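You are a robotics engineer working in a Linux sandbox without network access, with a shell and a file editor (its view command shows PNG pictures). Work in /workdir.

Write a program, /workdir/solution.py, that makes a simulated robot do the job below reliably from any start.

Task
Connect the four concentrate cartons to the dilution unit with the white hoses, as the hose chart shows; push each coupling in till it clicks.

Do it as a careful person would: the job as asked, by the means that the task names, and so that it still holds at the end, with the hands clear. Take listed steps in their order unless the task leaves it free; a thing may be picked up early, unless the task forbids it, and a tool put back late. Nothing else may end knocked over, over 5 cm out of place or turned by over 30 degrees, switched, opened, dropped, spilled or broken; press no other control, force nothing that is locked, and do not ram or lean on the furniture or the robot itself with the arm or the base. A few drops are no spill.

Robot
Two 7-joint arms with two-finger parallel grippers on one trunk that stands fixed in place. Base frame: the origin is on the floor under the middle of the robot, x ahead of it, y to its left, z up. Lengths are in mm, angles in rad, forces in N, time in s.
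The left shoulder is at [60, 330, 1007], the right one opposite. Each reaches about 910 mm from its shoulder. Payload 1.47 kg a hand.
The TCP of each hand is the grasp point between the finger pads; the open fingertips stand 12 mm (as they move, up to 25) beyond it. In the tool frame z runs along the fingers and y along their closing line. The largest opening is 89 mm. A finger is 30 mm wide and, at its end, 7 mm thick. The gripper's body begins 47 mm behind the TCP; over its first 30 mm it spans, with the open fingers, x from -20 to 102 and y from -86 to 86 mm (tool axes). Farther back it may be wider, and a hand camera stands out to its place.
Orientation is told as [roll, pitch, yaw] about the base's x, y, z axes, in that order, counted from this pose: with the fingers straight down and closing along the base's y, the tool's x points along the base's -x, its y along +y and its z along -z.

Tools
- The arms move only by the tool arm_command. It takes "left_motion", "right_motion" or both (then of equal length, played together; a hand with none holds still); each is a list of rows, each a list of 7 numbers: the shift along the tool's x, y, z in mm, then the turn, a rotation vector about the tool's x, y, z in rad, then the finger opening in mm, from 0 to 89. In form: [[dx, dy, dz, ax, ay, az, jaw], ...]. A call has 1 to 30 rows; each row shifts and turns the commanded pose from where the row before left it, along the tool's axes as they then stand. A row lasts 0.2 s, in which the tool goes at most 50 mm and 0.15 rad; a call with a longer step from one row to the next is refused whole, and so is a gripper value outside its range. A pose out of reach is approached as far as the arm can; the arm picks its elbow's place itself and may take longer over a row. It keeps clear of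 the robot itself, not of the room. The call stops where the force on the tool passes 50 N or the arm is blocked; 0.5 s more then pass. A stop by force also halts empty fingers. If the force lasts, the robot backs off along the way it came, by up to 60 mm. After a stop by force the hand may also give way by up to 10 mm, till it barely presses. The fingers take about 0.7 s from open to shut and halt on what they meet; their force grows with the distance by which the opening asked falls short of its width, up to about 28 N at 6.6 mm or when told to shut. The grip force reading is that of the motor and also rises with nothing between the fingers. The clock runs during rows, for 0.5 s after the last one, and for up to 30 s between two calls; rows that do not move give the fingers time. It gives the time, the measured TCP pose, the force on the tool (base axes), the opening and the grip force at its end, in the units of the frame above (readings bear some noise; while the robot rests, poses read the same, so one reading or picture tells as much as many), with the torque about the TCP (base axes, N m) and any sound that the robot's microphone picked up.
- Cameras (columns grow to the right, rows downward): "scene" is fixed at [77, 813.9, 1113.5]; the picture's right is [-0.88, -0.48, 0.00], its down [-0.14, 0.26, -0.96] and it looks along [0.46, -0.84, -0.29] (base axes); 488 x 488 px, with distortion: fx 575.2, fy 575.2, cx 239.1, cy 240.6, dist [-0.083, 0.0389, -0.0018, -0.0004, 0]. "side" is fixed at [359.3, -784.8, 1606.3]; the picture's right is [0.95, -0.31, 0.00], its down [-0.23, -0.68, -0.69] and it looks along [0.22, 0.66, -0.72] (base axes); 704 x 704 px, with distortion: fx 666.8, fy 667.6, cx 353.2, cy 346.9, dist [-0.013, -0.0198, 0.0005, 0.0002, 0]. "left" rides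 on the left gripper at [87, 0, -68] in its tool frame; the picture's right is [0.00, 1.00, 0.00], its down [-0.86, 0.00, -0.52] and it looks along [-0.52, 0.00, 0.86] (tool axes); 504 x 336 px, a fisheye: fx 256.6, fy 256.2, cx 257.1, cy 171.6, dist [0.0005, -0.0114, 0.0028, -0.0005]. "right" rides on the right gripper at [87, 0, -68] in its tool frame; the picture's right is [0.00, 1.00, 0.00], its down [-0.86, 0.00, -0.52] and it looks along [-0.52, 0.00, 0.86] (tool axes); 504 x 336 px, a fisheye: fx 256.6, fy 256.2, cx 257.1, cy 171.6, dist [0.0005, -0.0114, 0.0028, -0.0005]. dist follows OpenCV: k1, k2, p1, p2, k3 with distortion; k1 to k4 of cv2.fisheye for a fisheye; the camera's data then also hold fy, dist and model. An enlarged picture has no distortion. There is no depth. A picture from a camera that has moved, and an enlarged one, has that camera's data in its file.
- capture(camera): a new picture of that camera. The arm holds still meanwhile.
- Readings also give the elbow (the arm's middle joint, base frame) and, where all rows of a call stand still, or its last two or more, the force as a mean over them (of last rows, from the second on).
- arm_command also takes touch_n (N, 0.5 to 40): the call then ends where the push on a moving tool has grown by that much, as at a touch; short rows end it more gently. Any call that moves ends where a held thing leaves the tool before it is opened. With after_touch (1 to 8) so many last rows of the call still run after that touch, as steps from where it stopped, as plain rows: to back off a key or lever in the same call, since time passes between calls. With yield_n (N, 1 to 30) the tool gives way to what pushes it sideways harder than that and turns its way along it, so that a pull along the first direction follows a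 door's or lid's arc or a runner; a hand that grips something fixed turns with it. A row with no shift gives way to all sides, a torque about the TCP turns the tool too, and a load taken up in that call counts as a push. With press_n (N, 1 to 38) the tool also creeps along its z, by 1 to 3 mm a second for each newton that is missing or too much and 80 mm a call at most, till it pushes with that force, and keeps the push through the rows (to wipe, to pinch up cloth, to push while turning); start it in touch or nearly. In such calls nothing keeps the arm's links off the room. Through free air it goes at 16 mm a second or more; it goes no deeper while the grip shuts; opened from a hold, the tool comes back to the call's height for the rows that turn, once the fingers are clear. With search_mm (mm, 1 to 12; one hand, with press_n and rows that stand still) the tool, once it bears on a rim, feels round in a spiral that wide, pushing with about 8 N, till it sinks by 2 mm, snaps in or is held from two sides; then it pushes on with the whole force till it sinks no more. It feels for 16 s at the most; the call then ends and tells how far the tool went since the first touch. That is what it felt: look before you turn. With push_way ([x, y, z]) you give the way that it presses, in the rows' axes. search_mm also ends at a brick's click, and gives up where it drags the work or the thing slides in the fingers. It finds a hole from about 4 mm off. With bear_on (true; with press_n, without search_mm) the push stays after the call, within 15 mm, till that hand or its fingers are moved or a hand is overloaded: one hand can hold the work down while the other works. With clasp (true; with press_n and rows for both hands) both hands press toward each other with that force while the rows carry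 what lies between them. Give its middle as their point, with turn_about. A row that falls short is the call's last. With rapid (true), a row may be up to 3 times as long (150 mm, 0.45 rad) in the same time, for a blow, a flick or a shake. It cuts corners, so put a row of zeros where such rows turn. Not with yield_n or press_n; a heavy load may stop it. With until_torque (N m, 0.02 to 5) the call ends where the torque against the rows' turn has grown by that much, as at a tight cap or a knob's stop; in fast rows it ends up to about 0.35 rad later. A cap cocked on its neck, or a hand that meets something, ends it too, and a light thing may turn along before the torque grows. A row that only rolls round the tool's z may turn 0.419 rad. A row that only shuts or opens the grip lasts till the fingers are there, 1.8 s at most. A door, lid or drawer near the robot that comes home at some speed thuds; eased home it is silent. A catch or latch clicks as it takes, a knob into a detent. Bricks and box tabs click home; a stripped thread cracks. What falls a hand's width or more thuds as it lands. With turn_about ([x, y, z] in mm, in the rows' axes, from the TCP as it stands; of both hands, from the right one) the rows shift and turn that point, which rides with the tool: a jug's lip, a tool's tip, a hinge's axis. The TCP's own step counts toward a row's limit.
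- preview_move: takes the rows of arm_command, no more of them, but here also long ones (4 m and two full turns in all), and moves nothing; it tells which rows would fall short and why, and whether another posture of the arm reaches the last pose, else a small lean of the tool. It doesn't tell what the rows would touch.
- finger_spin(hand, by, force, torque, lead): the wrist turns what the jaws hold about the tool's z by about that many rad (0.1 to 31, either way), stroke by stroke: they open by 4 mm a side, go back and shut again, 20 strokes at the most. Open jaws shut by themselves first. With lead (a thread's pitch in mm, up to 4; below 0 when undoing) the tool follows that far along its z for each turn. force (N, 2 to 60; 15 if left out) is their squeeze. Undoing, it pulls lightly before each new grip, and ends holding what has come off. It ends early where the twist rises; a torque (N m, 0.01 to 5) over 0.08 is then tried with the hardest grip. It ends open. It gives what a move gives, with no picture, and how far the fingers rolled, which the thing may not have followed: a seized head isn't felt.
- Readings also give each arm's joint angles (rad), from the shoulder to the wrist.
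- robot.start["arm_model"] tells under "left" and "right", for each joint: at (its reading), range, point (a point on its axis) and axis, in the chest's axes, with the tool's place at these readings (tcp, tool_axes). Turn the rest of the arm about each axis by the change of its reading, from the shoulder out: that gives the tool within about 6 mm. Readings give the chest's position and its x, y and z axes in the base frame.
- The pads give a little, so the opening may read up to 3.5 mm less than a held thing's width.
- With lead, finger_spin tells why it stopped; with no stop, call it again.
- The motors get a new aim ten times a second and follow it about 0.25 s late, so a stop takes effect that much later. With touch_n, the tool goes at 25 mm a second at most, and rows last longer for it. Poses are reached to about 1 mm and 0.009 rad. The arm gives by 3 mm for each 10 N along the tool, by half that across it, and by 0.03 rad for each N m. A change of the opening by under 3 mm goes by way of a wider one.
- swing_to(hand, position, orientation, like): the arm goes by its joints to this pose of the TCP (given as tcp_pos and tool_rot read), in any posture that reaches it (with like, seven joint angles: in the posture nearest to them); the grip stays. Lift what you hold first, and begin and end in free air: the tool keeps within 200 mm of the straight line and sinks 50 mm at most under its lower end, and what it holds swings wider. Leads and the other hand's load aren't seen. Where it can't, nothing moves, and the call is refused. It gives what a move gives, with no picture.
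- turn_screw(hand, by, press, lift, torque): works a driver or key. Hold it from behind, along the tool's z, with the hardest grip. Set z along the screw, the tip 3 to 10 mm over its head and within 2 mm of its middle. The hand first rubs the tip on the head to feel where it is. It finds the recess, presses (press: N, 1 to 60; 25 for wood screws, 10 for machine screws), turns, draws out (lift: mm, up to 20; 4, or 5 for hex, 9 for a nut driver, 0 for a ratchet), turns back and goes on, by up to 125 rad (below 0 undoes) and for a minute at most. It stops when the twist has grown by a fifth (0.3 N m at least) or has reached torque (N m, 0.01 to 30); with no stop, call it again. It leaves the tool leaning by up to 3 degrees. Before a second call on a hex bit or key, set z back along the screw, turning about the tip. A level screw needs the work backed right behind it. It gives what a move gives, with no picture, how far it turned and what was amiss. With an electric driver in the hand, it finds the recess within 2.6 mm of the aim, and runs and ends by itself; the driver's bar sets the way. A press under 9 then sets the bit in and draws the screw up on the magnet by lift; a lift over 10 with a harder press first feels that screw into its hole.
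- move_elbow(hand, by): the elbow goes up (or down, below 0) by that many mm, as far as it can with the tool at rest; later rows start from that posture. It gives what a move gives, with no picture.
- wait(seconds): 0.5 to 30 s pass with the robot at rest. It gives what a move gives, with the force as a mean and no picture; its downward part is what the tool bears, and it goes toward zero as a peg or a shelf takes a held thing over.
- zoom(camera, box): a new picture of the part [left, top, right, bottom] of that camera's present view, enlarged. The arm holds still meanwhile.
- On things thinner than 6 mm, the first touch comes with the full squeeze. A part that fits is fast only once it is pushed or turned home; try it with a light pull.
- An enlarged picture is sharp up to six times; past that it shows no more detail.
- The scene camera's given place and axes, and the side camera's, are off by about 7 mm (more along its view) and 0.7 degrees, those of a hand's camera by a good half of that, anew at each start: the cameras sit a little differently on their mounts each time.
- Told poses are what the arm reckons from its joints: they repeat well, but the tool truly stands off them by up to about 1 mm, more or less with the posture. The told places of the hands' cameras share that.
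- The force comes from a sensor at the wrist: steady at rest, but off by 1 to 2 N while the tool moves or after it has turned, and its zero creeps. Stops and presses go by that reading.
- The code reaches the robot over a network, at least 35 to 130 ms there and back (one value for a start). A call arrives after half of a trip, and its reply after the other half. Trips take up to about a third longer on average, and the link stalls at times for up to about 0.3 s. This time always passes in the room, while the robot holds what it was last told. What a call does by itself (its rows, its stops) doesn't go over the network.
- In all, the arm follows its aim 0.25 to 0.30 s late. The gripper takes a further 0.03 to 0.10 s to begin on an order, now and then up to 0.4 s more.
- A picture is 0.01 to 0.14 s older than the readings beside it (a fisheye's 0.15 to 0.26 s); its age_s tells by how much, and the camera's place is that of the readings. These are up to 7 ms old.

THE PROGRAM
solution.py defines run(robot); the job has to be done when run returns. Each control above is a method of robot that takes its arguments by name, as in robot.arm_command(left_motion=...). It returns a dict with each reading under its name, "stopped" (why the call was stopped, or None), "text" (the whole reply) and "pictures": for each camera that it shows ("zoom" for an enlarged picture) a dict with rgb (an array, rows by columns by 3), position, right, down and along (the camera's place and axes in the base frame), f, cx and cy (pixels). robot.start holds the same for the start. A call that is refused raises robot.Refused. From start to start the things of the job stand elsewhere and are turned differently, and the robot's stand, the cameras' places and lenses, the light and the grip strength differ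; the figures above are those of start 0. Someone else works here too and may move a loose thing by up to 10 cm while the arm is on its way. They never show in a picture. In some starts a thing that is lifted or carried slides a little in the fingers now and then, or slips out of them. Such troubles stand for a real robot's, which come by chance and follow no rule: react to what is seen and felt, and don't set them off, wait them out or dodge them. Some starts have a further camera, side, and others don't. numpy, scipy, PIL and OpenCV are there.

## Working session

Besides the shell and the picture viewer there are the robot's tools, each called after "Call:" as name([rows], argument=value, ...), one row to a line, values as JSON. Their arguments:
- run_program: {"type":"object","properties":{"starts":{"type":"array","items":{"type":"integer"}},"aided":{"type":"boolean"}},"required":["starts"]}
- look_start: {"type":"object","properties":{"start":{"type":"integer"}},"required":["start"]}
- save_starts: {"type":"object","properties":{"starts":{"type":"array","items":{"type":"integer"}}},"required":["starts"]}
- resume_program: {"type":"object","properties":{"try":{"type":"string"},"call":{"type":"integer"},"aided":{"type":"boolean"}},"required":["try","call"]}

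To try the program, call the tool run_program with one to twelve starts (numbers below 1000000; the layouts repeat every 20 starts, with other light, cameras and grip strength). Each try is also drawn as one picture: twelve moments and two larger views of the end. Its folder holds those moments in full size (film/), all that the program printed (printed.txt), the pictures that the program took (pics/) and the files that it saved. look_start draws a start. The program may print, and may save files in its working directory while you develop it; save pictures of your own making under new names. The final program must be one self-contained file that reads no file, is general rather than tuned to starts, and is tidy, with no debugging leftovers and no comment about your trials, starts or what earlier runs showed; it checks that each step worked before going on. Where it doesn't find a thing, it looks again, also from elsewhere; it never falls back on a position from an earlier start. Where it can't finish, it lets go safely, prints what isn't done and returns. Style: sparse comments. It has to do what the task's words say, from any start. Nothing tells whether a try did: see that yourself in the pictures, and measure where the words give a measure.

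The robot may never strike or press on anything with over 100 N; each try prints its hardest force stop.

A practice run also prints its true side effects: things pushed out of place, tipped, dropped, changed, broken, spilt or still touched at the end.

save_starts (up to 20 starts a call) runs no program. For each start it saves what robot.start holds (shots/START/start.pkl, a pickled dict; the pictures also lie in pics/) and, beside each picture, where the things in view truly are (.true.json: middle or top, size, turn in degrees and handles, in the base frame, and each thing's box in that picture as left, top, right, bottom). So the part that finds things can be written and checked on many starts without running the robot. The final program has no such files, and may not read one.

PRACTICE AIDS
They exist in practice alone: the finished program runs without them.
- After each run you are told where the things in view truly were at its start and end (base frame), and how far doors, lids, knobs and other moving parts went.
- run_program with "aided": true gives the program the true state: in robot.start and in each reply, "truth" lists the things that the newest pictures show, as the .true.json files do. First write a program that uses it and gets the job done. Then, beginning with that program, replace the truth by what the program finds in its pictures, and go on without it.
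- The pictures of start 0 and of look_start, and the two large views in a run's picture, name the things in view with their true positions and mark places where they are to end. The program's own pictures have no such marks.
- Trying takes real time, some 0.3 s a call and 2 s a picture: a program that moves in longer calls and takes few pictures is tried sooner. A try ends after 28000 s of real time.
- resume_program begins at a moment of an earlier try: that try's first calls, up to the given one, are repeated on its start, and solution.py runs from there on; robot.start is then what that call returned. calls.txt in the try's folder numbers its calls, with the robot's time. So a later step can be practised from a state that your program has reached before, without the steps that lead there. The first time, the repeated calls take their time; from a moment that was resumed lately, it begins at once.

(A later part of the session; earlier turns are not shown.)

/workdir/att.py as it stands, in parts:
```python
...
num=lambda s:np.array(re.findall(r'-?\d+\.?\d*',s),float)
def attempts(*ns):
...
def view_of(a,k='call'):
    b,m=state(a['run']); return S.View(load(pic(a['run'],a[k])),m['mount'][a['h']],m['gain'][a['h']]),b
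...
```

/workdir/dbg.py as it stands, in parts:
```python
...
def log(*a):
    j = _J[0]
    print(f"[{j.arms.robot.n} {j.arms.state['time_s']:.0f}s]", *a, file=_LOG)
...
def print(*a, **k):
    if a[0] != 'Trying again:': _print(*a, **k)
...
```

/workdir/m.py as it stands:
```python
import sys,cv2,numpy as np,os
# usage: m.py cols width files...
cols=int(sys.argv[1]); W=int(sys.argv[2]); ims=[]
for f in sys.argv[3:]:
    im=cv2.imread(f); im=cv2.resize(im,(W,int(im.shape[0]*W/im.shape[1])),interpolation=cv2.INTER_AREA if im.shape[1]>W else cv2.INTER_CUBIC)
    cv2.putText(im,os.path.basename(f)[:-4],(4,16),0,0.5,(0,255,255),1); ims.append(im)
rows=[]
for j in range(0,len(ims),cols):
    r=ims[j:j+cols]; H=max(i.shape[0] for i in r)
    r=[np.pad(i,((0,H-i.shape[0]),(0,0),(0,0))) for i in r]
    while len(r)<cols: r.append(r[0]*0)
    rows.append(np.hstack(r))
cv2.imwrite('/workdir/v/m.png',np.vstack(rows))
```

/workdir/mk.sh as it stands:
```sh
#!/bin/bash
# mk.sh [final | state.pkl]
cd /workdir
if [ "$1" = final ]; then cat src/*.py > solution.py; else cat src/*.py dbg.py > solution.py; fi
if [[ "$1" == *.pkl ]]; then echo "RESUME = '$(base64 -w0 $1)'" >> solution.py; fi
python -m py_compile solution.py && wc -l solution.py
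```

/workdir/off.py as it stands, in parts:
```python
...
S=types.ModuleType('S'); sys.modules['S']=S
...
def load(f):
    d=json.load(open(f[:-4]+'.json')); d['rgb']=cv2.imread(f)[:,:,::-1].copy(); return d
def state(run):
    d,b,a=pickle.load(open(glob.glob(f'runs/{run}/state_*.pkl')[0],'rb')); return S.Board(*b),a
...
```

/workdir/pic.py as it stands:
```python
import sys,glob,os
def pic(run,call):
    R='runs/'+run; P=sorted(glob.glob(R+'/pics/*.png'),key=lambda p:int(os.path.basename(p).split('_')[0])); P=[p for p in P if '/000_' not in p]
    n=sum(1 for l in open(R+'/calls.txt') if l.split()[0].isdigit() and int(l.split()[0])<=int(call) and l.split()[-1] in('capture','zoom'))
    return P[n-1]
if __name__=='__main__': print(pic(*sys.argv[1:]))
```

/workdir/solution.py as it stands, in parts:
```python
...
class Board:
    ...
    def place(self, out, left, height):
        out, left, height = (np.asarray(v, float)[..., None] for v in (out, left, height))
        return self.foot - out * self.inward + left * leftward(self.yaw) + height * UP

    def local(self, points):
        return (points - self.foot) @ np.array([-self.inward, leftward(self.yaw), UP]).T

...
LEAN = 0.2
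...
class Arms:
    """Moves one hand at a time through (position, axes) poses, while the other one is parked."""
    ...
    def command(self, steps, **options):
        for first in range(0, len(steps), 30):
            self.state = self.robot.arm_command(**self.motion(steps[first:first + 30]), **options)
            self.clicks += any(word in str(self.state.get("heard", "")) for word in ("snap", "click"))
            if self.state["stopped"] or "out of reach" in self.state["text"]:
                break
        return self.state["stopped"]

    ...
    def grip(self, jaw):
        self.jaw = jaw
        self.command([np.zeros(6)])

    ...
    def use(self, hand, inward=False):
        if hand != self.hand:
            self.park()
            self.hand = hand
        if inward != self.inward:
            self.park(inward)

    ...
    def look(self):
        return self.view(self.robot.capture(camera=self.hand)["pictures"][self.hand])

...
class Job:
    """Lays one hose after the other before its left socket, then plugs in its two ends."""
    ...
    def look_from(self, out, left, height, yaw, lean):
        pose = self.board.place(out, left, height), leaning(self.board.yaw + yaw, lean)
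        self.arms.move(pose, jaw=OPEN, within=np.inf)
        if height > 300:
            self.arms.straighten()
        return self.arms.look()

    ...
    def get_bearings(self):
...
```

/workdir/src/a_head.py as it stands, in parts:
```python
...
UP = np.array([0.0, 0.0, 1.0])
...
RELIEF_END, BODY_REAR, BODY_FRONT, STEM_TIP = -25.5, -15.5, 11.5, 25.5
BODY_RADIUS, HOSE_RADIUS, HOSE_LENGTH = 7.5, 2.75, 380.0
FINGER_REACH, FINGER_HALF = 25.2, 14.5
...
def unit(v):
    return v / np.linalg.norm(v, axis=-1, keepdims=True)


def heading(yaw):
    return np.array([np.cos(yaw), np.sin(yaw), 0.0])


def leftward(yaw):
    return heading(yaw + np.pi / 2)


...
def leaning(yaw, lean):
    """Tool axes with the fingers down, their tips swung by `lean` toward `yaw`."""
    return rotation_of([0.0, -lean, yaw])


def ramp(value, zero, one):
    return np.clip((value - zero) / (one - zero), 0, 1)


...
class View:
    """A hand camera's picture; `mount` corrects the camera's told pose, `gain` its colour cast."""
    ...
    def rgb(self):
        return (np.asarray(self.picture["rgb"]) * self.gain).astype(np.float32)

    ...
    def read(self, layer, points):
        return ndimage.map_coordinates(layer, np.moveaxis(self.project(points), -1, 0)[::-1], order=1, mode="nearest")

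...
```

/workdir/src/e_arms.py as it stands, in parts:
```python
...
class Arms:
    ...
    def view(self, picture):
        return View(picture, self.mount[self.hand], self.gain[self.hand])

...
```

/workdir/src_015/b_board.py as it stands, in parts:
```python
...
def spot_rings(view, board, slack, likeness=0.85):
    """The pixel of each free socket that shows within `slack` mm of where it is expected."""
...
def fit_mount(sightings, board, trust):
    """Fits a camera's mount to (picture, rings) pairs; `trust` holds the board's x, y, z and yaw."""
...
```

View /workdir/v/m.png

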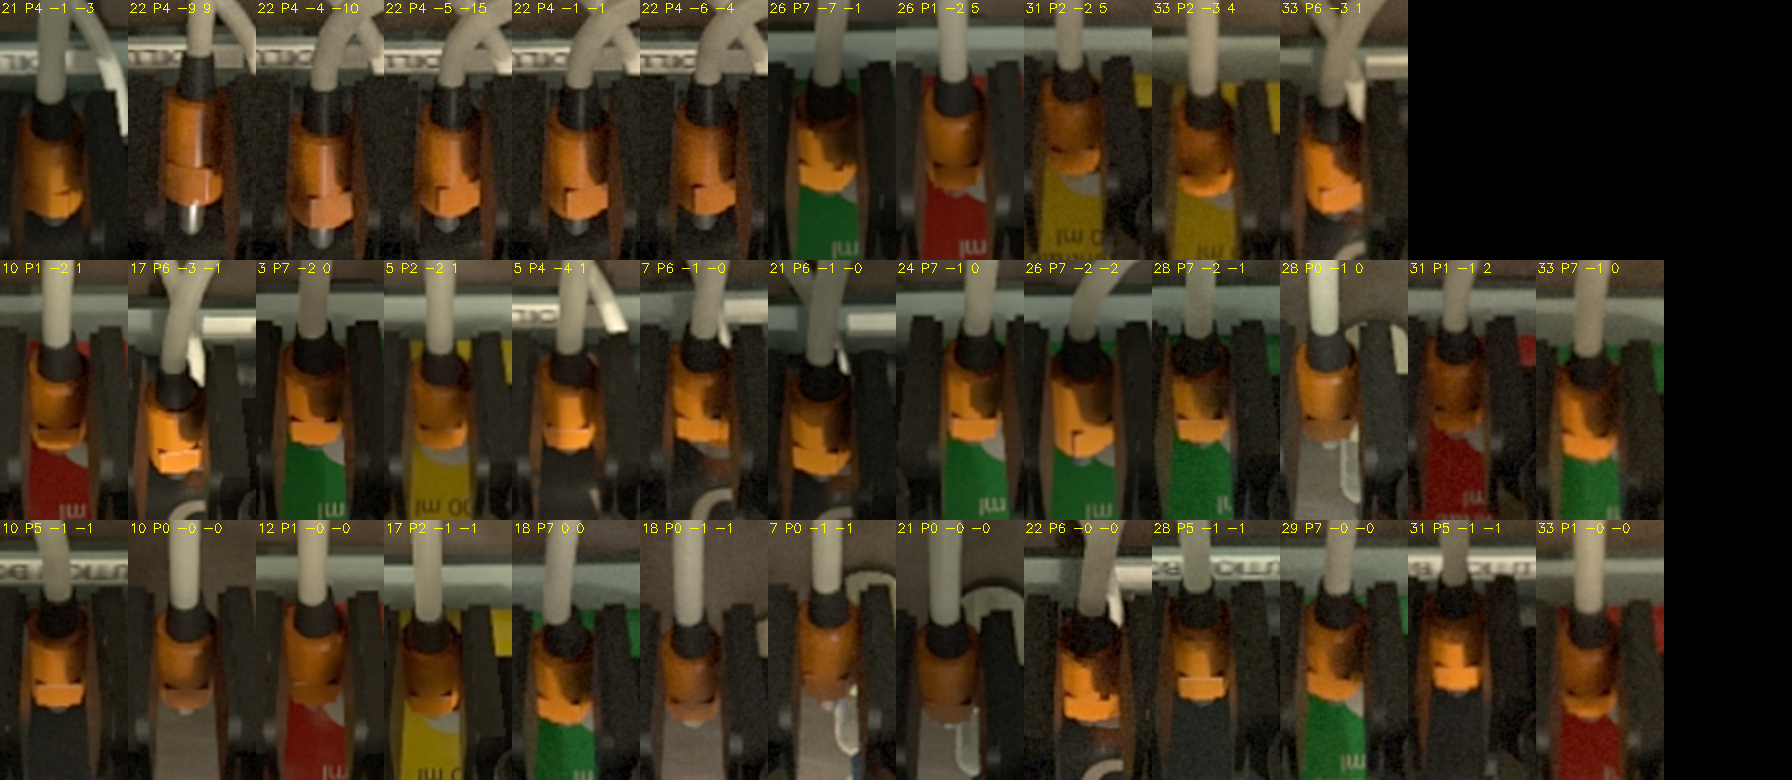

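```bash
cd /workdir && R=017_start22; sed -n '/^\[214 /,/^\[228 /p' runs/$R/log.txt | cut -c1-150; sed -n 214,228p runs/$R/calls.txt | tr '\n' ';'; python m.py 4 480 $(python pic.py $R 216) $(python pic.py $R 240) $(python pic.py $R 243) $(python pic.py $R 264) $(python pic.py $R 267) $(python pic.py $R 290) $(python pic.py $R 392) $(ls runs/$R/film/* | tail -1)
```

```text
[214 339s]   plug 4
[214 339s]   pick r (51,108,-10° 0.88 ?) 8.0 [5.6 6.5] 
[216 343s]     aim [-1.1  1.7 -0. ] -0.2
[220 347s]     cmd r {'touch_n': 3} [ 64.6 111.9  27.4] F [0.2, -0.2, 0.3] w 26.9  stopped in row 9 (right hand): the force on the tool changed by as 
[222 352s]     held 14.8 [ 64.8 111.9  28.4]
[224 354s]     ring 1.1
[228 358s]     cmd r {'touch_n': 17} [ 24.2 -24.8  66.7] F [-1.3, 0.2, 1.7] w 14.8  stopped in row 10 (right hand): the force on the tool changed by a
214 340.5 s preview_move;215 342.9 s arm_command;216 343.0 s capture;217 344.8 s arm_command;218 345.9 s arm_command;219 346.9 s arm_command;220 349.3 s arm_command;221 350.3 s arm_command;222 351.6 s arm_command;223 353.8 s arm_command;224 353.9 s capture;225 356.2 s arm_command;226 357.2 s arm_command;227 358.2 s arm_command;228 360.9 s arm_command;
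```

View /workdir/v/m.png

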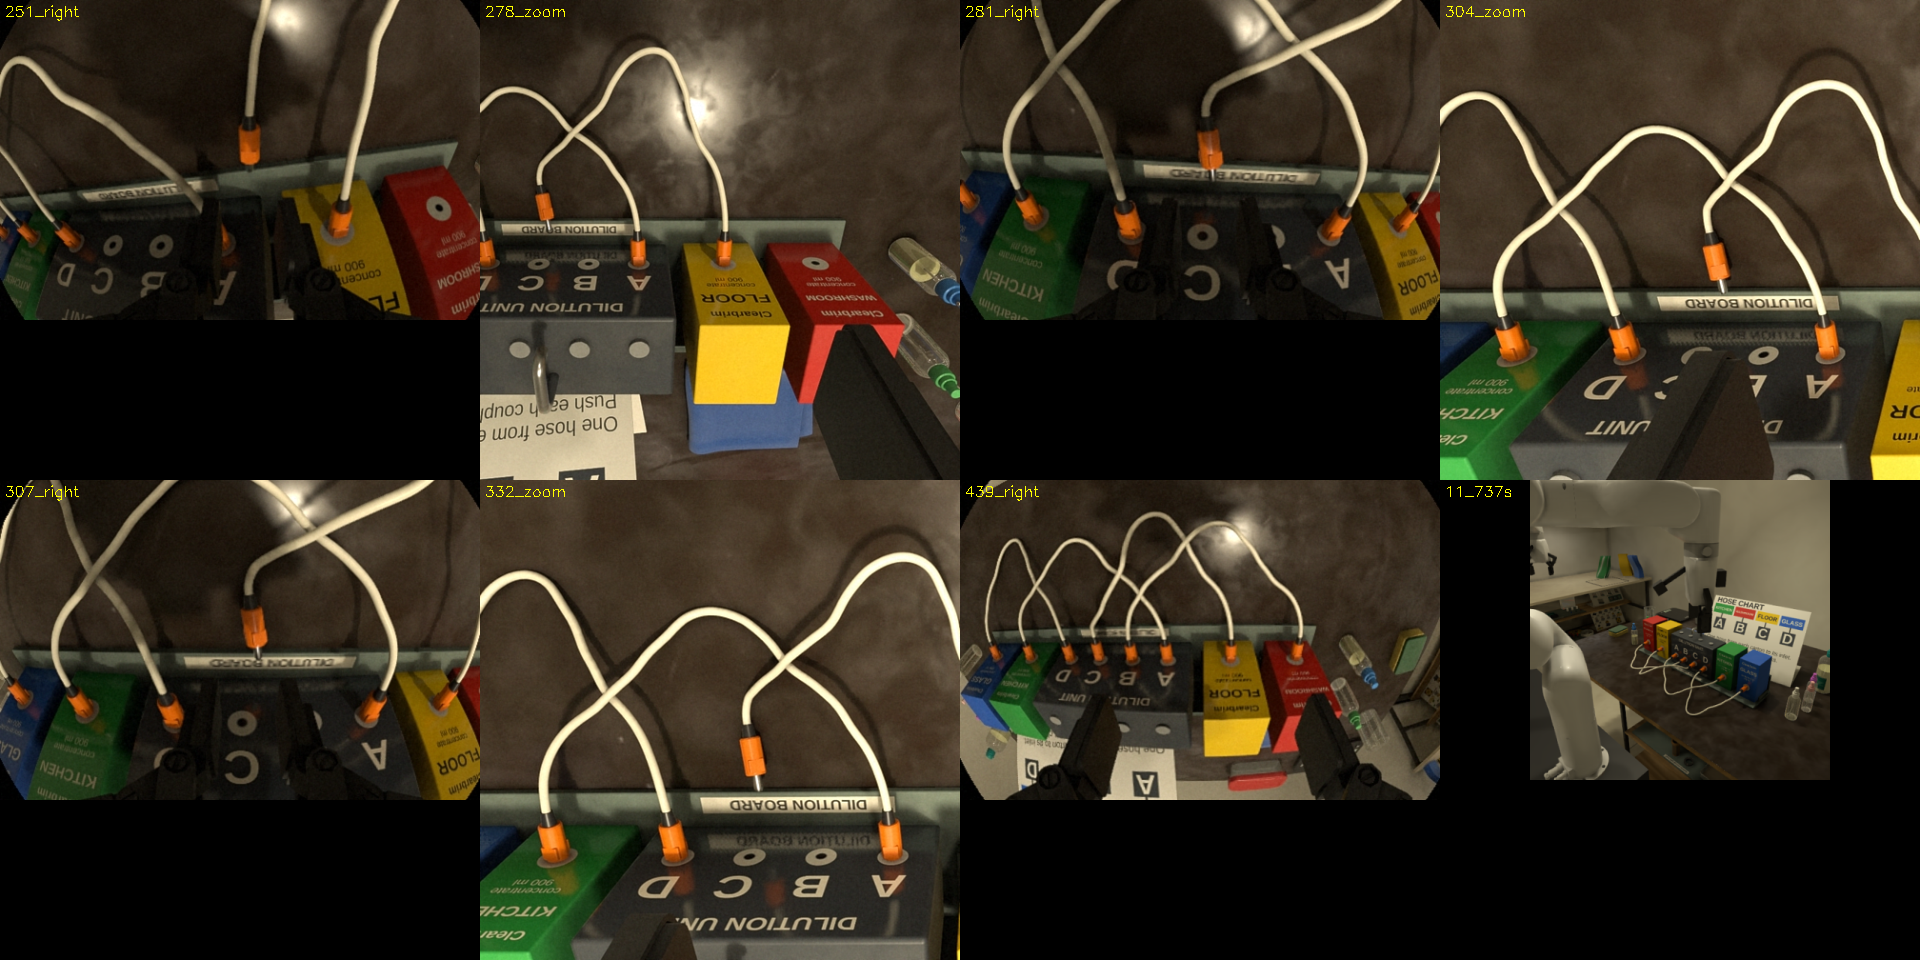

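```bash
cd /workdir && cat >> src/c_hoses.py <<'E'
def held_pitch(view, middle, yaw):
    """How far the nose of a held coupling has tipped up, judged from how long the coupling looks."""
    along = np.arange(-50, 70, 0.5)
    line = middle + along[:, None] * heading(yaw)
    strip = line[:, None] + np.linspace(-2, 2, 5)[:, None] * leftward(yaw)
    runs, count = ndimage.label(ndimage.binary_closing(view.read(view.orange, strip).mean(axis=1) > 0.4, iterations=6))
    if not count:
        return 0.0
    body = np.flatnonzero(runs == np.bincount(runs)[1:].argmax() + 1)
    steps = ndimage.gaussian_filter1d(view.read(view.pale, strip).mean(axis=1), 2, order=1)
    rays = unit(line[[steps[:max(body[0] - 8, 1)].argmin(), body[-1]]] - view.position)
    pitches = np.linspace(-0.5, 0.8, 131)[:, None]
    axes = np.cos(pitches) * heading(yaw) + np.sin(pitches) * UP
    normals = np.cross(axes, leftward(yaw))
    ranges = (normals @ (middle - view.position)[:, None] + [RELIEF_RADIUS, LATCH_TOP]) / (normals @ rays.T)
    lengths = np.diff(ranges * (axes @ rays.T))
    return float(pitches[np.abs(lengths - (BODY_FRONT - RELIEF_END)).argmin(), 0])


E
sed -i 's/^BODY_RADIUS, HOSE_RADIUS, HOSE_LENGTH = 7.5, 2.75, 380.0/BODY_RADIUS, RELIEF_RADIUS, LATCH_TOP = 7.5, 3.7, 8.0\nHOSE_RADIUS, HOSE_LENGTH = 2.75, 380.0/' src/a_head.py
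cat > t.py <<'E'
from att import *
A=attempts(15,17)
for a in A:
    v,b=view_of(a); told=S.View(v.picture)
    ax=S.leaning(b.yaw,S.LEAN); tcp=told.position-ax@[87,0,-68]
    mid=tcp+(22.2*np.sin(.2)+a['sb'])*b.inward-(a['held'][3]-7.5)*S.UP
    a['p']=S.held_pitch(v,mid,b.yaw)
for r in sorted({a['run'] for a in A}):
    print(r,' '.join(f"P{a['i']}{'s'*(len(a['P'])-1)}{'' if a['ok'] else '!'}:{a['p']:.2f}" for a in A if a['run']==r))
E
python t.py
```

```text
015_start10 P5:0.01 P7:0.00 P2:0.02 P6:0.00 P1s:0.04 P4:0.09 P0:0.00 P3:0.02
015_start12 P5:0.02 P7:0.02 P2:0.02 P6s:0.02 P1:0.03 P4s:0.16 P0:0.02 P3:0.01
015_start17 P5:0.02 P7:0.03 P2:-0.02 P6s:0.11 P1:0.07 P4:0.01 P0s:0.01 P3:-0.01
015_start18 P5:0.03 P7:0.03 P2:0.02 P6:0.03 P1:0.01 P4:0.01 P0:0.01 P3:0.03
015_start3 P5s:0.02 P7s:0.00
015_start5 P5s:0.02 P7s:0.10 P2s:0.27 P6s:0.00 P1s:0.52 P4s:0.17 P0s:-0.03
015_start7 P5:0.02 P7s:0.01 P2:-0.01 P6s:0.02 P1:0.03 P4s:0.00 P0:0.10 P3:0.00
017_start21 P5:0.08 P7s:0.05 P2:-0.01 P6s:0.12 P1:0.10 P4ss!:0.34 P0:0.00 P3:0.01
017_start22 P5:0.00 P7:0.01 P2:0.10 P6:0.04 P1:0.00 P4ss!:0.50 P4ss!:0.46 P4ss!:0.32 P4ss!:0.33 P4ss!:0.29 P0s:0.01 P3:0.03
017_start24 P5s:0.01 P7s:-0.01 P2:0.07 P6s:0.19 P1:0.06
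017_start26 P5s:0.01 P7ss!:0.03 P7s:0.15 P2s:-0.02 P6s:0.02 P1ss:0.09
017_start28 P5:0.01 P7s:-0.01 P2s:0.01 P6:0.00 P1s:0.03 P4:0.10 P0s:0.01 P3:0.02
017_start29 P5:-0.01 P7:0.01 P2:0.01 P6:0.02 P1:0.00 P4s:0.09 P0:-0.01 P3s:0.10
017_start31 P5:0.02 P7:0.03 P2ss:0.08 P6:0.10 P1s:0.04 P4s:-0.02 P0s:-0.01 P3:0.02
017_start33 P5:0.11 P7s:0.04 P2ss:0.03 P6ss:0.15 P1:0.06 P4:0.04 P0:0.01 P3:0.03
```

```bash
cd /workdir && cat > t2.py <<'E'
from att import *
A=attempts(15,17); ims=[]
for r,i in (('015_start5',2),('015_start5',1),('017_start26',7),('017_start26',1),('017_start31',2),('017_start33',2),('017_start22',2),('017_start33',5),('015_start7',0),('017_start24',6),('017_start21',1),('017_start28',4)):
    a=[a for a in A if a['run']==r and a['i']==i][0]; v,b=view_of(a)
    c=lambda im:cv2.resize(im[190:290,228:292],None,fx=2.3,fy=2.3,interpolation=cv2.INTER_CUBIC)
    ims.append(np.vstack([255*(c(v.rgb[...,::-1]).clip(0,255)/255)**.7,np.repeat(c(v.orange)[...,None]*255,3,2)]).clip(0,255).astype(np.uint8))
    print(r,i,[p.round(1).tolist() for p in a['P']])
cv2.imwrite('v/m.png',np.hstack(ims))
E
python t2.py
```

```text
015_start5 2 [[28.0, 0.6, -1.8], [12.7, -3.0, 0.9]]
015_start5 1 [[29.0, 0.8, -3.2], [13.5, -2.7, 0.3]]
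017_start26 7 [[21.2, 0.3, -7.2], [13.7, -5.7, -4.2], [7.8, -5.2, -0.8]]
017_start26 1 [[20.4, -0.4, -2.4], [16.5, -4.9, 5.9], [7.5, -2.3, 4.6]]
017_start31 2 [[19.1, -1.3, -2.0], [15.4, -2.7, 6.3], [7.7, -2.4, 4.8]]
017_start33 2 [[27.1, 0.4, -3.4], [16.4, 2.5, 0.7], [10.5, 2.1, 3.6]]
017_start22 2 [[15.8, 0.8, -0.9]]
017_start33 5 [[14.9, 0.7, -1.2]]
015_start7 0 [[17.8, 1.4, -0.8]]
017_start24 6 [[25.1, -1.2, -5.2], [9.9, -1.5, 0.5]]
017_start21 1 [[21.0, -0.9, -0.1]]
017_start28 4 [[16.1, 0.2, -1.5]]
```

View /workdir/v/m.png

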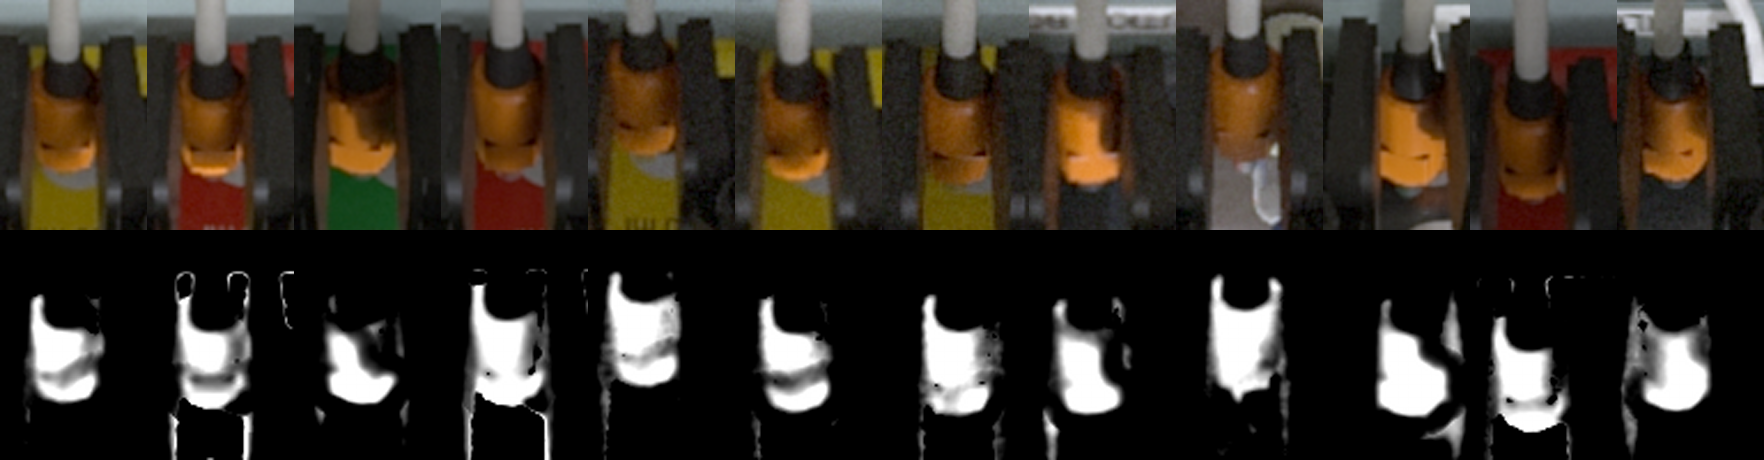

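```bash
cd /workdir && cat > t.py <<'E'
from att import *
A=attempts(15,17)
for a in A:
    v,b=view_of(a); told=S.View(v.picture)
    ax=S.leaning(b.yaw,S.LEAN); tcp=told.position-ax@[87,0,-68]
    mid=tcp+(22.2*np.sin(.2)+a['sb'])*b.inward-(a['held'][3]-7.5)*S.UP
    ac=np.arange(-8,8.1,.25); g=mid+np.arange(-31,-26)[:,None,None]*b.inward+ac[:,None]*S.leftward(b.yaw)
    p=v.read(v.pale,mid+np.arange(-19,-15)[:,None,None]*b.inward+ac[:,None]*S.leftward(b.yaw)).mean(0)
    o=v.read(v.rgb[...,0]-v.rgb[...,2],mid+np.arange(14,18)[:,None,None]*b.inward+(1.5*ac)[:,None]*S.leftward(b.yaw)).mean(0); o=S.ramp(o,.4*o.max(),.6*o.max())
    a['c']=(o*1.5*ac).sum()/o.sum()
for r in sorted({a['run'] for a in A}):
    B=[a for a in A if a['run']==r]; b,m=state(r)
    print(r[4:],'centre %.1f'%np.median([a['c'] for a in B]),'|',' '.join(f"{a['i']}:{a['ring']:+.1f}"+(f"({a['P'][-1][1]:+.1f})" if len(a['P'])==2 else '' if len(a['P'])==1 else '(ss)') for a in B))
E
python t.py
```

```text
start10 centre 1.3 | 5:+0.1 7:-0.6 2:+0.4 6:-0.3 1:+0.7(-0.4) 4:+1.6 0:+1.0 3:+0.4
start12 centre -0.4 | 5:+0.4 7:-0.8 2:-1.0 6:-1.5(+0.4) 1:-0.2 4:-0.6(-0.4) 0:-0.4 3:-0.2
start17 centre 0.7 | 5:-0.4 7:-1.7 2:+0.1 6:-0.6(+0.0) 1:+0.4 4:+0.4 0:+0.6(-0.7) 3:+0.3
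start18 centre 1.3 | 5:+0.4 7:-0.5 2:+0.5 6:-0.2 1:+0.2 4:+0.9 0:-0.6 3:+0.5
start3 centre 2.9 | 5:+0.5(-2.6) 7:+2.4(-2.9)
start5 centre 4.4 | 5:-1.2(-3.4) 7:-0.3(-3.8) 2:-1.3(-3.0) 6:+0.4(-5.2) 1:-1.9(-2.7) 4:+0.0(-4.8) 0:-2.4(-0.7)
start7 centre 2.5 | 5:+1.0 7:+2.1(-2.2) 2:+0.5 6:+3.4(-4.1) 1:+0.1 4:+2.8(-3.2) 0:-1.8 3:+0.1
start21 centre 2.0 | 5:+1.1 7:+1.9(-3.1) 2:+0.0 6:+2.1(-3.1) 1:+0.4 4:+1.4(ss) 0:-1.2 3:+0.8
start22 centre 1.1 | 5:+1.3 7:+2.2 2:-0.4 6:+1.6 1:-1.1 4:+1.1(ss) 4:+0.8(ss) 4:+0.9(ss) 4:+1.1(ss) 4:+1.6(ss) 0:-0.1(+0.5) 3:+1.8
start24 centre 2.6 | 5:+1.7(-1.7) 7:+3.2(-4.2) 2:+0.9 6:+2.9(-1.5) 1:-0.4
start26 centre 2.2 | 5:+0.4(-0.7) 7:+0.8(ss) 7:+2.1(-3.5) 2:-0.8(+1.4) 6:+1.2(-1.7) 1:-0.5(ss)
start28 centre -0.8 | 5:-0.1 7:-0.3(+2.7) 2:+0.3(+0.4) 6:-0.0 1:+0.1(-1.1) 4:+0.4 0:-0.0(+0.3) 3:+0.8
start29 centre 1.7 | 5:-0.2 7:+0.0 2:-0.3 6:-0.3 1:-0.2 4:+0.2(-2.0) 0:-0.7 3:+0.2(-1.3)
start31 centre 1.3 | 5:-0.6 7:-0.5 2:+0.0(ss) 6:+0.2 1:+0.4(-3.3) 4:+1.5(-3.5) 0:+0.4(-1.9) 3:+1.2
start33 centre -2.1 | 5:+1.2 7:+0.6(+1.6) 2:-0.1(ss) 6:+0.9(ss) 1:+1.2 4:+1.1 0:+0.9 3:+0.6
```

```bash
cd /workdir && cat > cal.py <<'E'
from att import *
import os
np.set_printoptions(precision=1,suppress=True,linewidth=170)
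CEN={'015_start10':1.3,'015_start12':-.4,'015_start17':.7,'015_start3':2.9,'015_start5':4.4,'015_start7':2.5,'017_start24':2.6,'017_start28':-.8,'017_start33':-2.1}
for r,c in CEN.items():
    b,m=state(r); P=sorted(glob.glob(f'runs/{r}/pics/*right.png'),key=lambda p:int(os.path.basename(p).split('_')[0]))[2:6]
    sg=[(p,S.spot_rings(S.View(p),b,22)) for p in map(load,P)]
    mo,bb,e=S.fit_mount(sg,b,[0,0,3,0])
    T=json.load(open(glob.glob(f'shots/{int(r[9:])%20}/pics/*scene.true.json')[0]))['things']; u=[t['centre'] for t in T if t['name']=='dilution unit']
    print(r[4:],c,mo*[1,1,1,1e3,1e3,1e3],bb.foot,round(bb.yaw,3),u,round(e,2),[len(x) for _,x in sg],[p['age_s'] for p,_ in sg])
E
python cal.py; sed -n 1,19p runs/015_start5/calls.txt | tr '\n' ';'
```

```text
start10 1.3 [-1.3 -1.3  3.9 -7.1 15.4 -3.6] [ 569.7 -287.3  730. ] 0.021 [] 0.23 [6, 5, 5, 7] [0.201, 0.209, 0.207, 0.215]
start12 -0.4 [-1.3 -0.2  2.3  0.1  4.4 -5.3] [ 705.4 -209.9  729.5] 0.002 [] 0.22 [7, 5, 6, 7] [0.231, 0.255, 0.243, 0.238]
start17 0.7 [ 1.8 -5.3 -1.8  2.1  8.5  1.3] [ 606.  -359.2  730.3] 0.007 [] 0.2 [7, 6, 6, 7] [0.196, 0.185, 0.167, 0.17]
start3 2.9 [ 2.5  1.7  4.5  0.9 -4.9  7. ] [ 654.9 -160.7  729.8] -0.017 [[700.0, -160.0, 834.0]] 0.23 [6, 4, 5, 7] [0.225, 0.229, 0.233, 0.223]
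start5 4.4 [ 4.4 -4.6 -3.3 -6.2 -1.   2.4] [ 703.6 -306.1  730.1] -0.008 [] 0.39 [6, 6, 6, 7] [0.169, 0.186, 0.173, 0.169]
start7 2.5 [ 3.3  1.6 -0.6  1.5 -7.7  9.2] [ 706.  -310.3  730.2] -0.015 [] 0.25 [5, 5, 6, 7] [0.199, 0.216, 0.193, 0.19]
start24 2.6 [  1.    1.8   3.6  -5.2 -21.   16.5] [ 654.7 -161.2  730.3] -0.02 [] 0.33 [5, 5, 5, 7] [0.212, 0.223, 0.235, 0.238]
start28 -0.8 [1.5 2.2 3.1 3.5 1.3 2.1] [ 604.9 -261.1  730.3] 0.004 [] 0.18 [7, 6, 6, 7] [0.195, 0.18, 0.196, 0.2]
start33 -2.1 [-1.6 -2.9  1.9 -1.   5.4  2.3] [ 662.5 -291.   730. ] 0.048 [] 0.38 [7, 6, 6, 7] [0.213, 0.214, 0.229, 0.236]
1 1.1 s wait;2 3.2 s arm_command;3 4.8 s swing_to;4 6.4 s arm_command;5 6.5 s capture;6 9.7 s arm_command;7 12.3 s arm_command;8 13.6 s arm_command;9 15.3 s arm_command;10 17.1 s arm_command;11 17.2 s capture;12 19.0 s arm_command;13 19.1 s capture;14 21.0 s arm_command;15 21.1 s capture;16 23.1 s arm_command;17 26.9 s swing_to;18 27.0 s capture;19 28.4 s arm_command;
```

```bash
cd /workdir && ./mk.sh && cat >> solution.py <<'E'
def _look(self):
    self.robot.capture(camera=self.hand)
    self.robot.wait(seconds=1.0)
    return self.view(self.robot.capture(camera=self.hand)["pictures"][self.hand])
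Arms.look=_look
def _work(s):
    s.get_bearings()
    for h,l in (('left',200),('right',0)):
        s.arms.use(h); s.look_from(210,l,320,0,.65); s.arms.grip(8); s.arms.look()
    s.pairs=[(0,1)]; s.plugged={0,1}
Job.work=_work
E
```

```text
1228 solution.py
```

Call:
run_program(starts=[5,24,33])

```text
start 5: the program ran to its end; ended at 84 s after 70 calls; force stops 0; side effects: none; picture: runs/018_start5/film.png
truly, at the start (base frame, mm): white suction hose middle [520.0, 278.0, 734.0]; orange hose coupling middle [641.0, 274.0, 737.0], turned -101.0 degrees; orange hose coupling middle [634.0, 236.0, 737.0], turned -101.0 degrees; white suction hose middle [520.0, 159.0, 738.0]; orange hose coupling middle [634.0, 196.0, 738.0], turned -79.0 degrees; orange hose coupling middle [635.0, 188.0, 753.0], turned -68.0 degrees; white suction hose middle [593.0, 154.0, 734.0]; orange hose coupling middle [717.0, 153.0, 737.0], turned -99.0 degrees; orange hose coupling middle [704.0, 113.0, 737.0], turned -96.0 degrees; white suction hose middle [493.0, 29.0, 734.0]; orange hose coupling middle [614.0, 42.0, 737.0], turned -93.0 degrees; orange hose coupling middle [612.0, 3.0, 737.0], turned -93.0 degrees; blue spray button middle [720.0, 50.0, 837.0], slid to -0.0 (shut 0.0, open 5.0); blue spray head middle [720.0, 50.0, 805.0], turned 0.0 degrees; sponge middle [740.0, 220.0, 746.0]; blue-topped spray bottle middle [720.0, 50.0, 776.0], turned 0.0 degrees
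truly, at the end (base frame, mm): white suction hose middle [520.0, 278.0, 734.0]; orange hose coupling middle [641.0, 274.0, 737.0], turned -101.0 degrees; orange hose coupling middle [634.0, 236.0, 737.0], turned -101.0 degrees; white suction hose middle [520.0, 159.0, 738.0]; orange hose coupling middle [634.0, 196.0, 738.0], turned -79.0 degrees; orange hose coupling middle [635.0, 188.0, 753.0], turned -68.0 degrees; white suction hose middle [593.0, 154.0, 734.0]; orange hose coupling middle [717.0, 153.0, 737.0], turned -99.0 degrees; orange hose coupling middle [704.0, 113.0, 737.0], turned -96.0 degrees; white suction hose middle [493.0, 29.0, 734.0]; orange hose coupling middle [614.0, 42.0, 737.0], turned -93.0 degrees; orange hose coupling middle [612.0, 3.0, 737.0], turned -93.0 degrees
truly, parts that move: blue spray button slides from 0 (shut) to 5 (open) mm: -0 at the start, -0 to -0 on the way, -0 at the end
plugged 2

start 24: the program ran to its end; ended at 77 s after 71 calls; force stops 0; side effects: none; picture: runs/018_start24/film.png
truly, at the start (base frame, mm): white suction hose middle [582.0, 350.0, 734.0]; orange hose coupling middle [678.0, 299.0, 737.0], turned -106.0 degrees; orange hose coupling middle [668.0, 262.0, 737.0], turned -106.0 degrees; white suction hose middle [421.0, 309.0, 734.0]; orange hose coupling middle [533.0, 355.0, 737.0], turned -80.0 degrees; orange hose coupling middle [543.0, 318.0, 737.0], turned -76.0 degrees; white suction hose middle [356.0, 241.0, 731.0]; orange hose coupling middle [473.0, 232.0, 738.0], turned 90.0 degrees; orange hose coupling middle [469.0, 209.0, 739.0], turned 70.0 degrees; white suction hose middle [455.0, 174.0, 734.0]; orange hose coupling middle [574.0,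 197.0, 737.0], turned -88.0 degrees; orange hose coupling middle [575.0, 158.0, 737.0], turned -88.0 degrees; yellow concentrate carton middle [700.0, 6.0, 813.0], turned -90.0 degrees; red concentrate carton middle [700.0, 102.0, 813.0], turned -90.0 degrees; blue spray button middle [670.0, 200.0, 837.0], slid to -0.0 (shut 0.0, open 5.0); dilution unit middle [700.0, -160.0, 834.0], turned -90.0 degrees
truly, at the end (base frame, mm): white suction hose middle [582.0, 350.0, 734.0]; orange hose coupling middle [678.0, 299.0, 737.0], turned -106.0 degrees; orange hose coupling middle [668.0, 262.0, 737.0], turned -106.0 degrees; white suction hose middle [421.0, 309.0, 734.0]; orange hose coupling middle [533.0, 355.0, 737.0], turned -80.0 degrees; orange hose coupling middle [543.0, 318.0, 737.0], turned -76.0 degrees; white suction hose middle [356.0, 241.0, 731.0]; orange hose coupling middle [473.0, 232.0, 738.0], turned 90.0 degrees; orange hose coupling middle [469.0, 209.0, 739.0], turned 70.0 degrees; white suction hose middle [455.0, 174.0, 734.0]; orange hose coupling middle [574.0, 197.0, 737.0], turned -88.0 degrees; orange hose coupling middle [575.0, 158.0, 737.0], turned -88.0 degrees; white spray button middle [662.0, -605.0, 839.0], slid to -0.0 (shut 0.0, open 5.0); white spray head middle [662.0, -605.0, 807.0], turned 70.0 degrees
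truly, parts that move: blue spray button slides from 0 (shut) to 5 (open) mm: -0 at the start, -0 to -0 on the way, -0 at the end; white spray button slides from 0 (shut) to 5 (open) mm: -0 at the start, -0 to -0 on the way, -0 at the end
plugged 2

start 33: the program ran to its end; ended at 85 s after 71 calls; force stops 0; side effects: none; picture: runs/018_start33/film.png
truly, at the start (base frame, mm): white suction hose middle [450.0, 330.0, 734.0]; orange hose coupling middle [572.0, 330.0, 737.0], turned -99.0 degrees; orange hose coupling middle [566.0, 291.0, 737.0], turned -99.0 degrees; white suction hose middle [505.0, 220.0, 734.0]; orange hose coupling middle [626.0, 236.0, 737.0], turned -91.0 degrees; orange hose coupling middle [625.0, 197.0, 737.0], turned -92.0 degrees; white suction hose middle [404.0, 174.0, 731.0]; orange hose coupling middle [515.0, 137.0, 738.0], turned 76.0 degrees; orange hose coupling middle [503.0, 110.0, 739.0], turned 53.0 degrees; white suction hose middle [424.0, 1.0, 733.0]; orange hose coupling middle [518.0, 77.0, 737.0], turned -60.0 degrees; orange hose coupling middle [538.0, 43.0, 737.0], turned -60.0 degrees; blue spray button middle [720.0, 100.0, 837.0], slid to -0.0 (shut 0.0, open 5.0); blue spray head middle [720.0, 100.0, 805.0], turned 0.0 degrees; yellow concentrate carton middle [699.0, -121.0, 813.0], turned -87.0 degrees; red concentrate carton middle [694.0, -25.0, 813.0], turned -87.0 degrees
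truly, at the end (base frame, mm): white suction hose middle [450.0, 330.0, 734.0]; orange hose coupling middle [572.0, 330.0, 737.0], turned -99.0 degrees; orange hose coupling middle [566.0, 291.0, 737.0], turned -99.0 degrees; white suction hose middle [505.0, 220.0, 734.0]; orange hose coupling middle [626.0, 236.0, 737.0], turned -91.0 degrees; orange hose coupling middle [625.0, 197.0, 737.0], turned -92.0 degrees; white suction hose middle [404.0, 174.0, 731.0]; orange hose coupling middle [515.0, 137.0, 738.0], turned 76.0 degrees; orange hose coupling middle [503.0, 110.0, 739.0], turned 53.0 degrees; white suction hose middle [424.0, 1.0, 733.0]; orange hose coupling middle [518.0, 77.0, 737.0], turned -60.0 degrees; orange hose coupling middle [538.0, 43.0, 737.0], turned -60.0 degrees
truly, parts that move: blue spray button slides from 0 (shut) to 5 (open) mm: -0 at the start, -0 to -0 on the way, -0 at the end
plugged 2
```

```bash
cd /workdir && grep calib runs/018*/log.txt | cut -c10-; cat > cal.py <<'E'
from att import *
import os
np.set_printoptions(precision=1,suppress=True,linewidth=170)
ims=[]
for r,o in (('018_start5','015_start5'),('018_start24','017_start24'),('018_start33','017_start33')):
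    b,m=state(o); A=sorted(glob.glob(f'runs/{r}/pics/*right.png'),key=lambda p:int(os.path.basename(p).split('_')[0])); G=[]
    for P in (A[3:11:2],A[4:12:2]):
        sg=[(p,S.spot_rings(S.View(p),b,22)) for p in map(load,P)]; G.append(sg)
        mo,bb,e=S.fit_mount(sg,b,[0,0,3,0])
        print(r[4:],mo*[1,1,1,1e3,1e3,1e3],bb.foot,round(bb.yaw,3),round(e,2))
    print('  px shift',[np.mean([y[k]-x[k] for k in x if k in y],0).round(1) for (_,x),(_,y) in zip(*G)])
    L=sorted(glob.glob(f'runs/{r}/pics/*left.png'),key=lambda p:int(os.path.basename(p).split('_')[0]))
    for p in (A[-1],L[-1]): ims.append(cv2.resize((255*(cv2.imread(p)[180:336,200:320]/255)**.6).astype(np.uint8),None,fx=2,fy=2))
cv2.imwrite('v/m.png',np.hstack(ims))
E
python cal.py
```

```text
start24/log.txt:[28 30s] calib [ 655.4 -161.6  730.1] -0.0 [-4.   1.8  3.3 -4.7 -6.9  3.9]
start24/log.txt:[51 54s] calib [ 656.  -157.6  730.5] -0.0 [  0.5  -6.7   3.8 -15.6   5.   -4.1]
start33/log.txt:[28 36s] calib [ 662.  -288.5  730.2] 0.052 [ 0.6 -3.6  0.9 -2.7  6.4  1.6]
start33/log.txt:[51 60s] calib [ 662.1 -288.3  730.2] 0.052 [-0.2 -2.6  2.8 -6.3  1.6  6.3]
start5/log.txt:[28 34s] calib [ 704.9 -309.   730. ] -0.002 [ 1.6 -3.  -1.9 -4.7  0.9 -1.7]
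start5/log.txt:[50 59s] calib [ 704.3 -309.6  730.1] -0.0 [ 0.4 -0.5  0.2 -2.6  0.8 -1.9]
start5 [ 0.7 -3.6 -2.3 -6.2  2.6 -1.9] [ 704.4 -309.1  730.1] -0.002 0.25
start5 [ 1.6 -2.9 -2.  -4.9  0.9 -1.7] [ 704.9 -309.   730.1] -0.002 0.17
  px shift [array([ 0.1, -0. ]), array([-0.5, -0. ]), array([-0.4, -0. ]), array([0.2, 0.2])]
start24 [  0.8   2.4   3.7  -3.3 -19.6  15.3] [ 655.2 -160.5  730.3] -0.019 0.32
start24 [-3.3  2.2  3.3 -4.  -8.3  4.7] [ 655.3 -161.2  730.3] -0.001 0.15
  px shift [array([-0.8,  0.2]), array([ 1. , -0.3]), array([-0.3, -0.2]), array([ 0.2, -0.1])]
start33 [ 4.5 -2.6  0.5  2.7 -5.5  9.2] [ 661.4 -288.1  730. ] 0.036 0.28
start33 [ 0.5 -3.7  1.  -2.6  6.6  1.5] [ 662.  -288.5  730. ] 0.052 0.12
  px shift [array([-0.2,  0.3]), array([ 0.6, -0.3]), array([-0. ,  0.2]), array([ 0.3, -0.5])]
```

View /workdir/v/m.png

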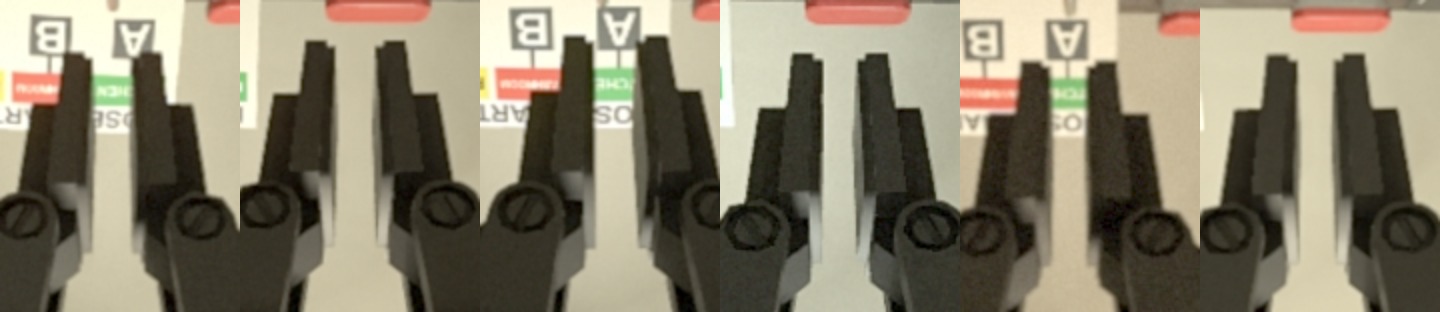

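```bash
cd /workdir && cat > t.py <<'E'
from att import *
import os
for r in ('018_start5','018_start24','018_start33'):
    M=[num(l.split('] ')[-1])[-6:]/[1,1,1,1e3,1e3,1e3] for l in open(f'runs/{r}/log.txt') if 'calib' in l]
    for h,m in zip(('right','left'),M):
        p=load(sorted(glob.glob(f'runs/{r}/pics/*{h}.png'),key=lambda p:int(os.path.basename(p).split('_')[0]))[-1]); v=S.View(p,m); t=S.View(p)
        ax=t.axes@S.unit(np.array([[0,1,0],[-.857,0,-.515],[-.515,0,.857]])); tcp=t.position-ax@[87,0,-68]
        y=np.arange(-9,9.1,.25); g=tcp+np.stack(np.broadcast_arrays(15,y,np.arange(10,23,2)[:,None]),-1)@ax.T
        o=v.read(np.log(v.rgb.max(2)+10),g).mean(0); o=S.ramp(o,.7*o.min()+.3*o.max(),.3*o.min()+.7*o.max())
        print(r,h,round((o*y).sum()/o.sum(),2),o.sum()/4)
E
python t.py
```

```text
018_start5 right 1.06 8.95241
018_start5 left 0.62 9.133467
018_start24 right -0.63 9.249662
018_start24 left 1.82 7.874314
018_start33 right -0.12 8.0532255
018_start33 left -0.04 7.949364
```

```bash
cd /workdir && for f in runs/01[457]_*/log.txt; do grep -B5 -A2 "left the tool" $f | grep -v -e aim -e "touch_n': 3" -e "^--" -e " plug [0-9]"| sed "s/  */ /g; s/Trouble('stopped//" | cut -c1-110 | tr '\n' '|' | sed "s#^#${f:5:12} #"; done 2>&1 | sed 's/|0/\n0/g' | cut -c1-620
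```

```text
014_start15/ [231 325s] pick r (50,-27,-35° 0.86 ?) 8.0 [6.5 6.5] |[237 335s] held 14.8 [ 61.2 -19.2 28.5]|[238 335s] cmd r {} [ 75.4 -62.2 100.8] F [0.1, -0.6, -0.3] w 0.0 stopped in row 9 (right hand): the held thin|[238 338s] !! plug  in row 9 (right hand): the held thing left the tool; the commanded pose is now the measure|[238 338s] let_go [ 75.4 -62.2 100.8] 0.0|[240 340s] STEP (2, 6) [2, 5, 7]
014_start5/l [338 470s] pick r (50,116,-5° 0.85 ?) 8.0 [6.5 6.5] |[344 480s] held 15.0 [ 63. 114.8 28.9]|[345 480s] cmd r {} [ 76.4 91.4 104. ] F [-0.7, 0.0, 0.0] w 0.0 stopped in row 7 (right hand): the held thing |[345 482s] !! plug  in row 7 (right hand): the held thing left the tool; the commanded pose is now the measure|[345 482s] let_go [ 76.4 91.4 104. ] 0.0|[347 484s] STEP (1, 4) [1, 2, 5, 6, 7]
015_start12/ [268 380s] pick r (52,124,-0° 0.88 ?) 8.0 [6.5 6.5] |[274 390s] held 14.7 [ 64.8 121.1 28.6]|[275 390s] cmd r {} [ 75.9 58.5 100.7] F [0.2, -0.5, -0.4] w 0.0 stopped in row 9 (right hand): the held thing|[275 392s] !! plug  in row 9 (right hand): the held thing left the tool; the commanded pose is now the measure|[275 392s] let_go [ 75.9 58.5 100.7] 0.0|[277 394s] STEP (1, 4) [1, 2, 5, 6, 7]
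015_start5/l [567 799s] pick r (118,297,48° 0.86 L) 8.0 [6.5 6.5] |[574 811s] held 15.0 [129.1 285.7 29.1]|[575 811s] cmd r {} [107. 310.3 101.7] F [0.0, 0.8, 0.0] w 0.0 stopped in row 9 (right hand): the held thing l|[575 813s] !! plug  in row 9 (right hand): the held thing left the tool; the commanded pose is now the measure|[575 813s] let_go [107. 310.3 101.7] 0.0|[577 816s] STEP (0,) [1, 2, 4, 5, 6, 7]
017_start21/ [159 275s] pick r (52,52,13° 0.86 ?) 13.0 [6.5 3.5] |[166 286s] held 15.1 [69. 50.2 29.3]|[167 286s] cmd r {} [ 81.6 -41.6 101. ] F [-0.2, -1.8, 0.2] w 0.0 stopped in row 11 (right hand): the held thi|[167 288s] !! plug  in row 11 (right hand): the held thing left the tool; the commanded pose is now the measur|[167 288s] let_go [ 81.6 -41.6 101. ] 0.0|[169 290s] STEP (2, 6) [2, 5, 7]
017_start24/ [58 90s] pick r (165,59,56° 0.73 L) 8.0 [6.5 6.5] INW|[64 99s] held 14.7 [175.4 50.2 28.3]|[65 99s] cmd r {} [108.8 17.1 98.2] F [-0.2, 0.6, 0.3] w 0.0 thud stopped in row 11 (right hand): the held thi|[65 102s] !! plug  in row 11 (right hand): the held thing left the tool; the commanded pose is now the measure|[65 102s] let_go [108.8 17.1 98.2] 0.0|[67 104s] STEP (5,) []
017_start26/ [245 470s] pick r (50,115,-5° 0.85 ?) 8.0 [6.5 6.5] |[251 480s] held 14.8 [ 63.4 116.8 28.2]|[252 480s] cmd r {} [ 75.6 55.7 100.9] F [0.0, -0.1, 0.0] w 0.0 stopped in row 8 (right hand): the held thing |[252 482s] !! plug  in row 8 (right hand): the held thing left the tool; the commanded pose is now the measure|[252 482s] let_go [ 75.6 55.7 100.9] 0.0|[254 484s] STEP (1, 4) [1, 2, 5, 6, 7]
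017_start29/ [193 312s] pick r (51,120,-5° 0.85 ?) 8.0 [6.5 6.5] |[199 323s] held 14.8 [ 64.1 118.8 28.3]|[200 323s] cmd r {} [ 74.4 80.2 101.9] F [0.6, -2.0, 0.2] w 0.0 stopped in row 8 (right hand): the held thing |[200 325s] !! plug  in row 8 (right hand): the held thing left the tool; the commanded pose is now the measure|[200 325s] let_go [ 74.4 80.2 101.9] 0.0|[202 327s] STEP (1, 4) [1, 2, 5, 6, 7]|[466 688s] pick r (51,209,-8° 0.86 ?) 8.0 [6.5 6.5] |[473 699s] held 14.8 [ 64.4 209.6 28.4]|[474 699s] cmd r {} [ 75.1 177.6 100.4] F [0.2, -1.2, 0.2] w 0.0 stopped in row 7 (right hand): the held thing|[474 701
017_start31/ [292 517s] pick r (50,133,-3° 0.87 ?) 8.0 [6.5 6.1] |[299 529s] held 14.8 [ 62.2 131.5 29.1]|[300 529s] cmd r {} [ 76.7 61.3 101.7] F [0.1, -0.7, 0.1] w 0.0 stopped in row 9 (right hand): the held thing |[300 531s] !! plug  in row 9 (right hand): the held thing left the tool; the commanded pose is now the measure|[300 531s] let_go [ 76.7 61.3 101.7] 0.0|[302 533s] STEP (1, 4) [1, 2, 5, 6, 7]|
```

```bash
cd /workdir && ls runs/017_start29/state_1*; ./mk.sh runs/017_start29/state_202.pkl && cat >> solution.py <<'E'
def _work(s):
    a,b=s.arms,s.board; a.jaw=0; a.hand='right'
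    axes=leaning(b.yaw,LEAN); out,left,h=b.local(a.position)
    st=a.steps([(b.place(76,left,h+72.5),a.axes),(b.place(76,54,h+72.5),axes)],22)
    a.look()
    for x in st:
        a.command([x]); log(b.local(a.position),a.width,a.state['right_gripper_force'],a.state['right_wrist_force']); a.look()
    s.pairs=[(0,1)]; s.plugged={0,1}; s.board=None; s.arms.park=lambda:0
Job.work=_work
E
```

```text
runs/017_start29/state_110.pkl
runs/017_start29/state_130.pkl
runs/017_start29/state_149.pkl
runs/017_start29/state_167.pkl
runs/017_start29/state_187.pkl
1229 solution.py
```

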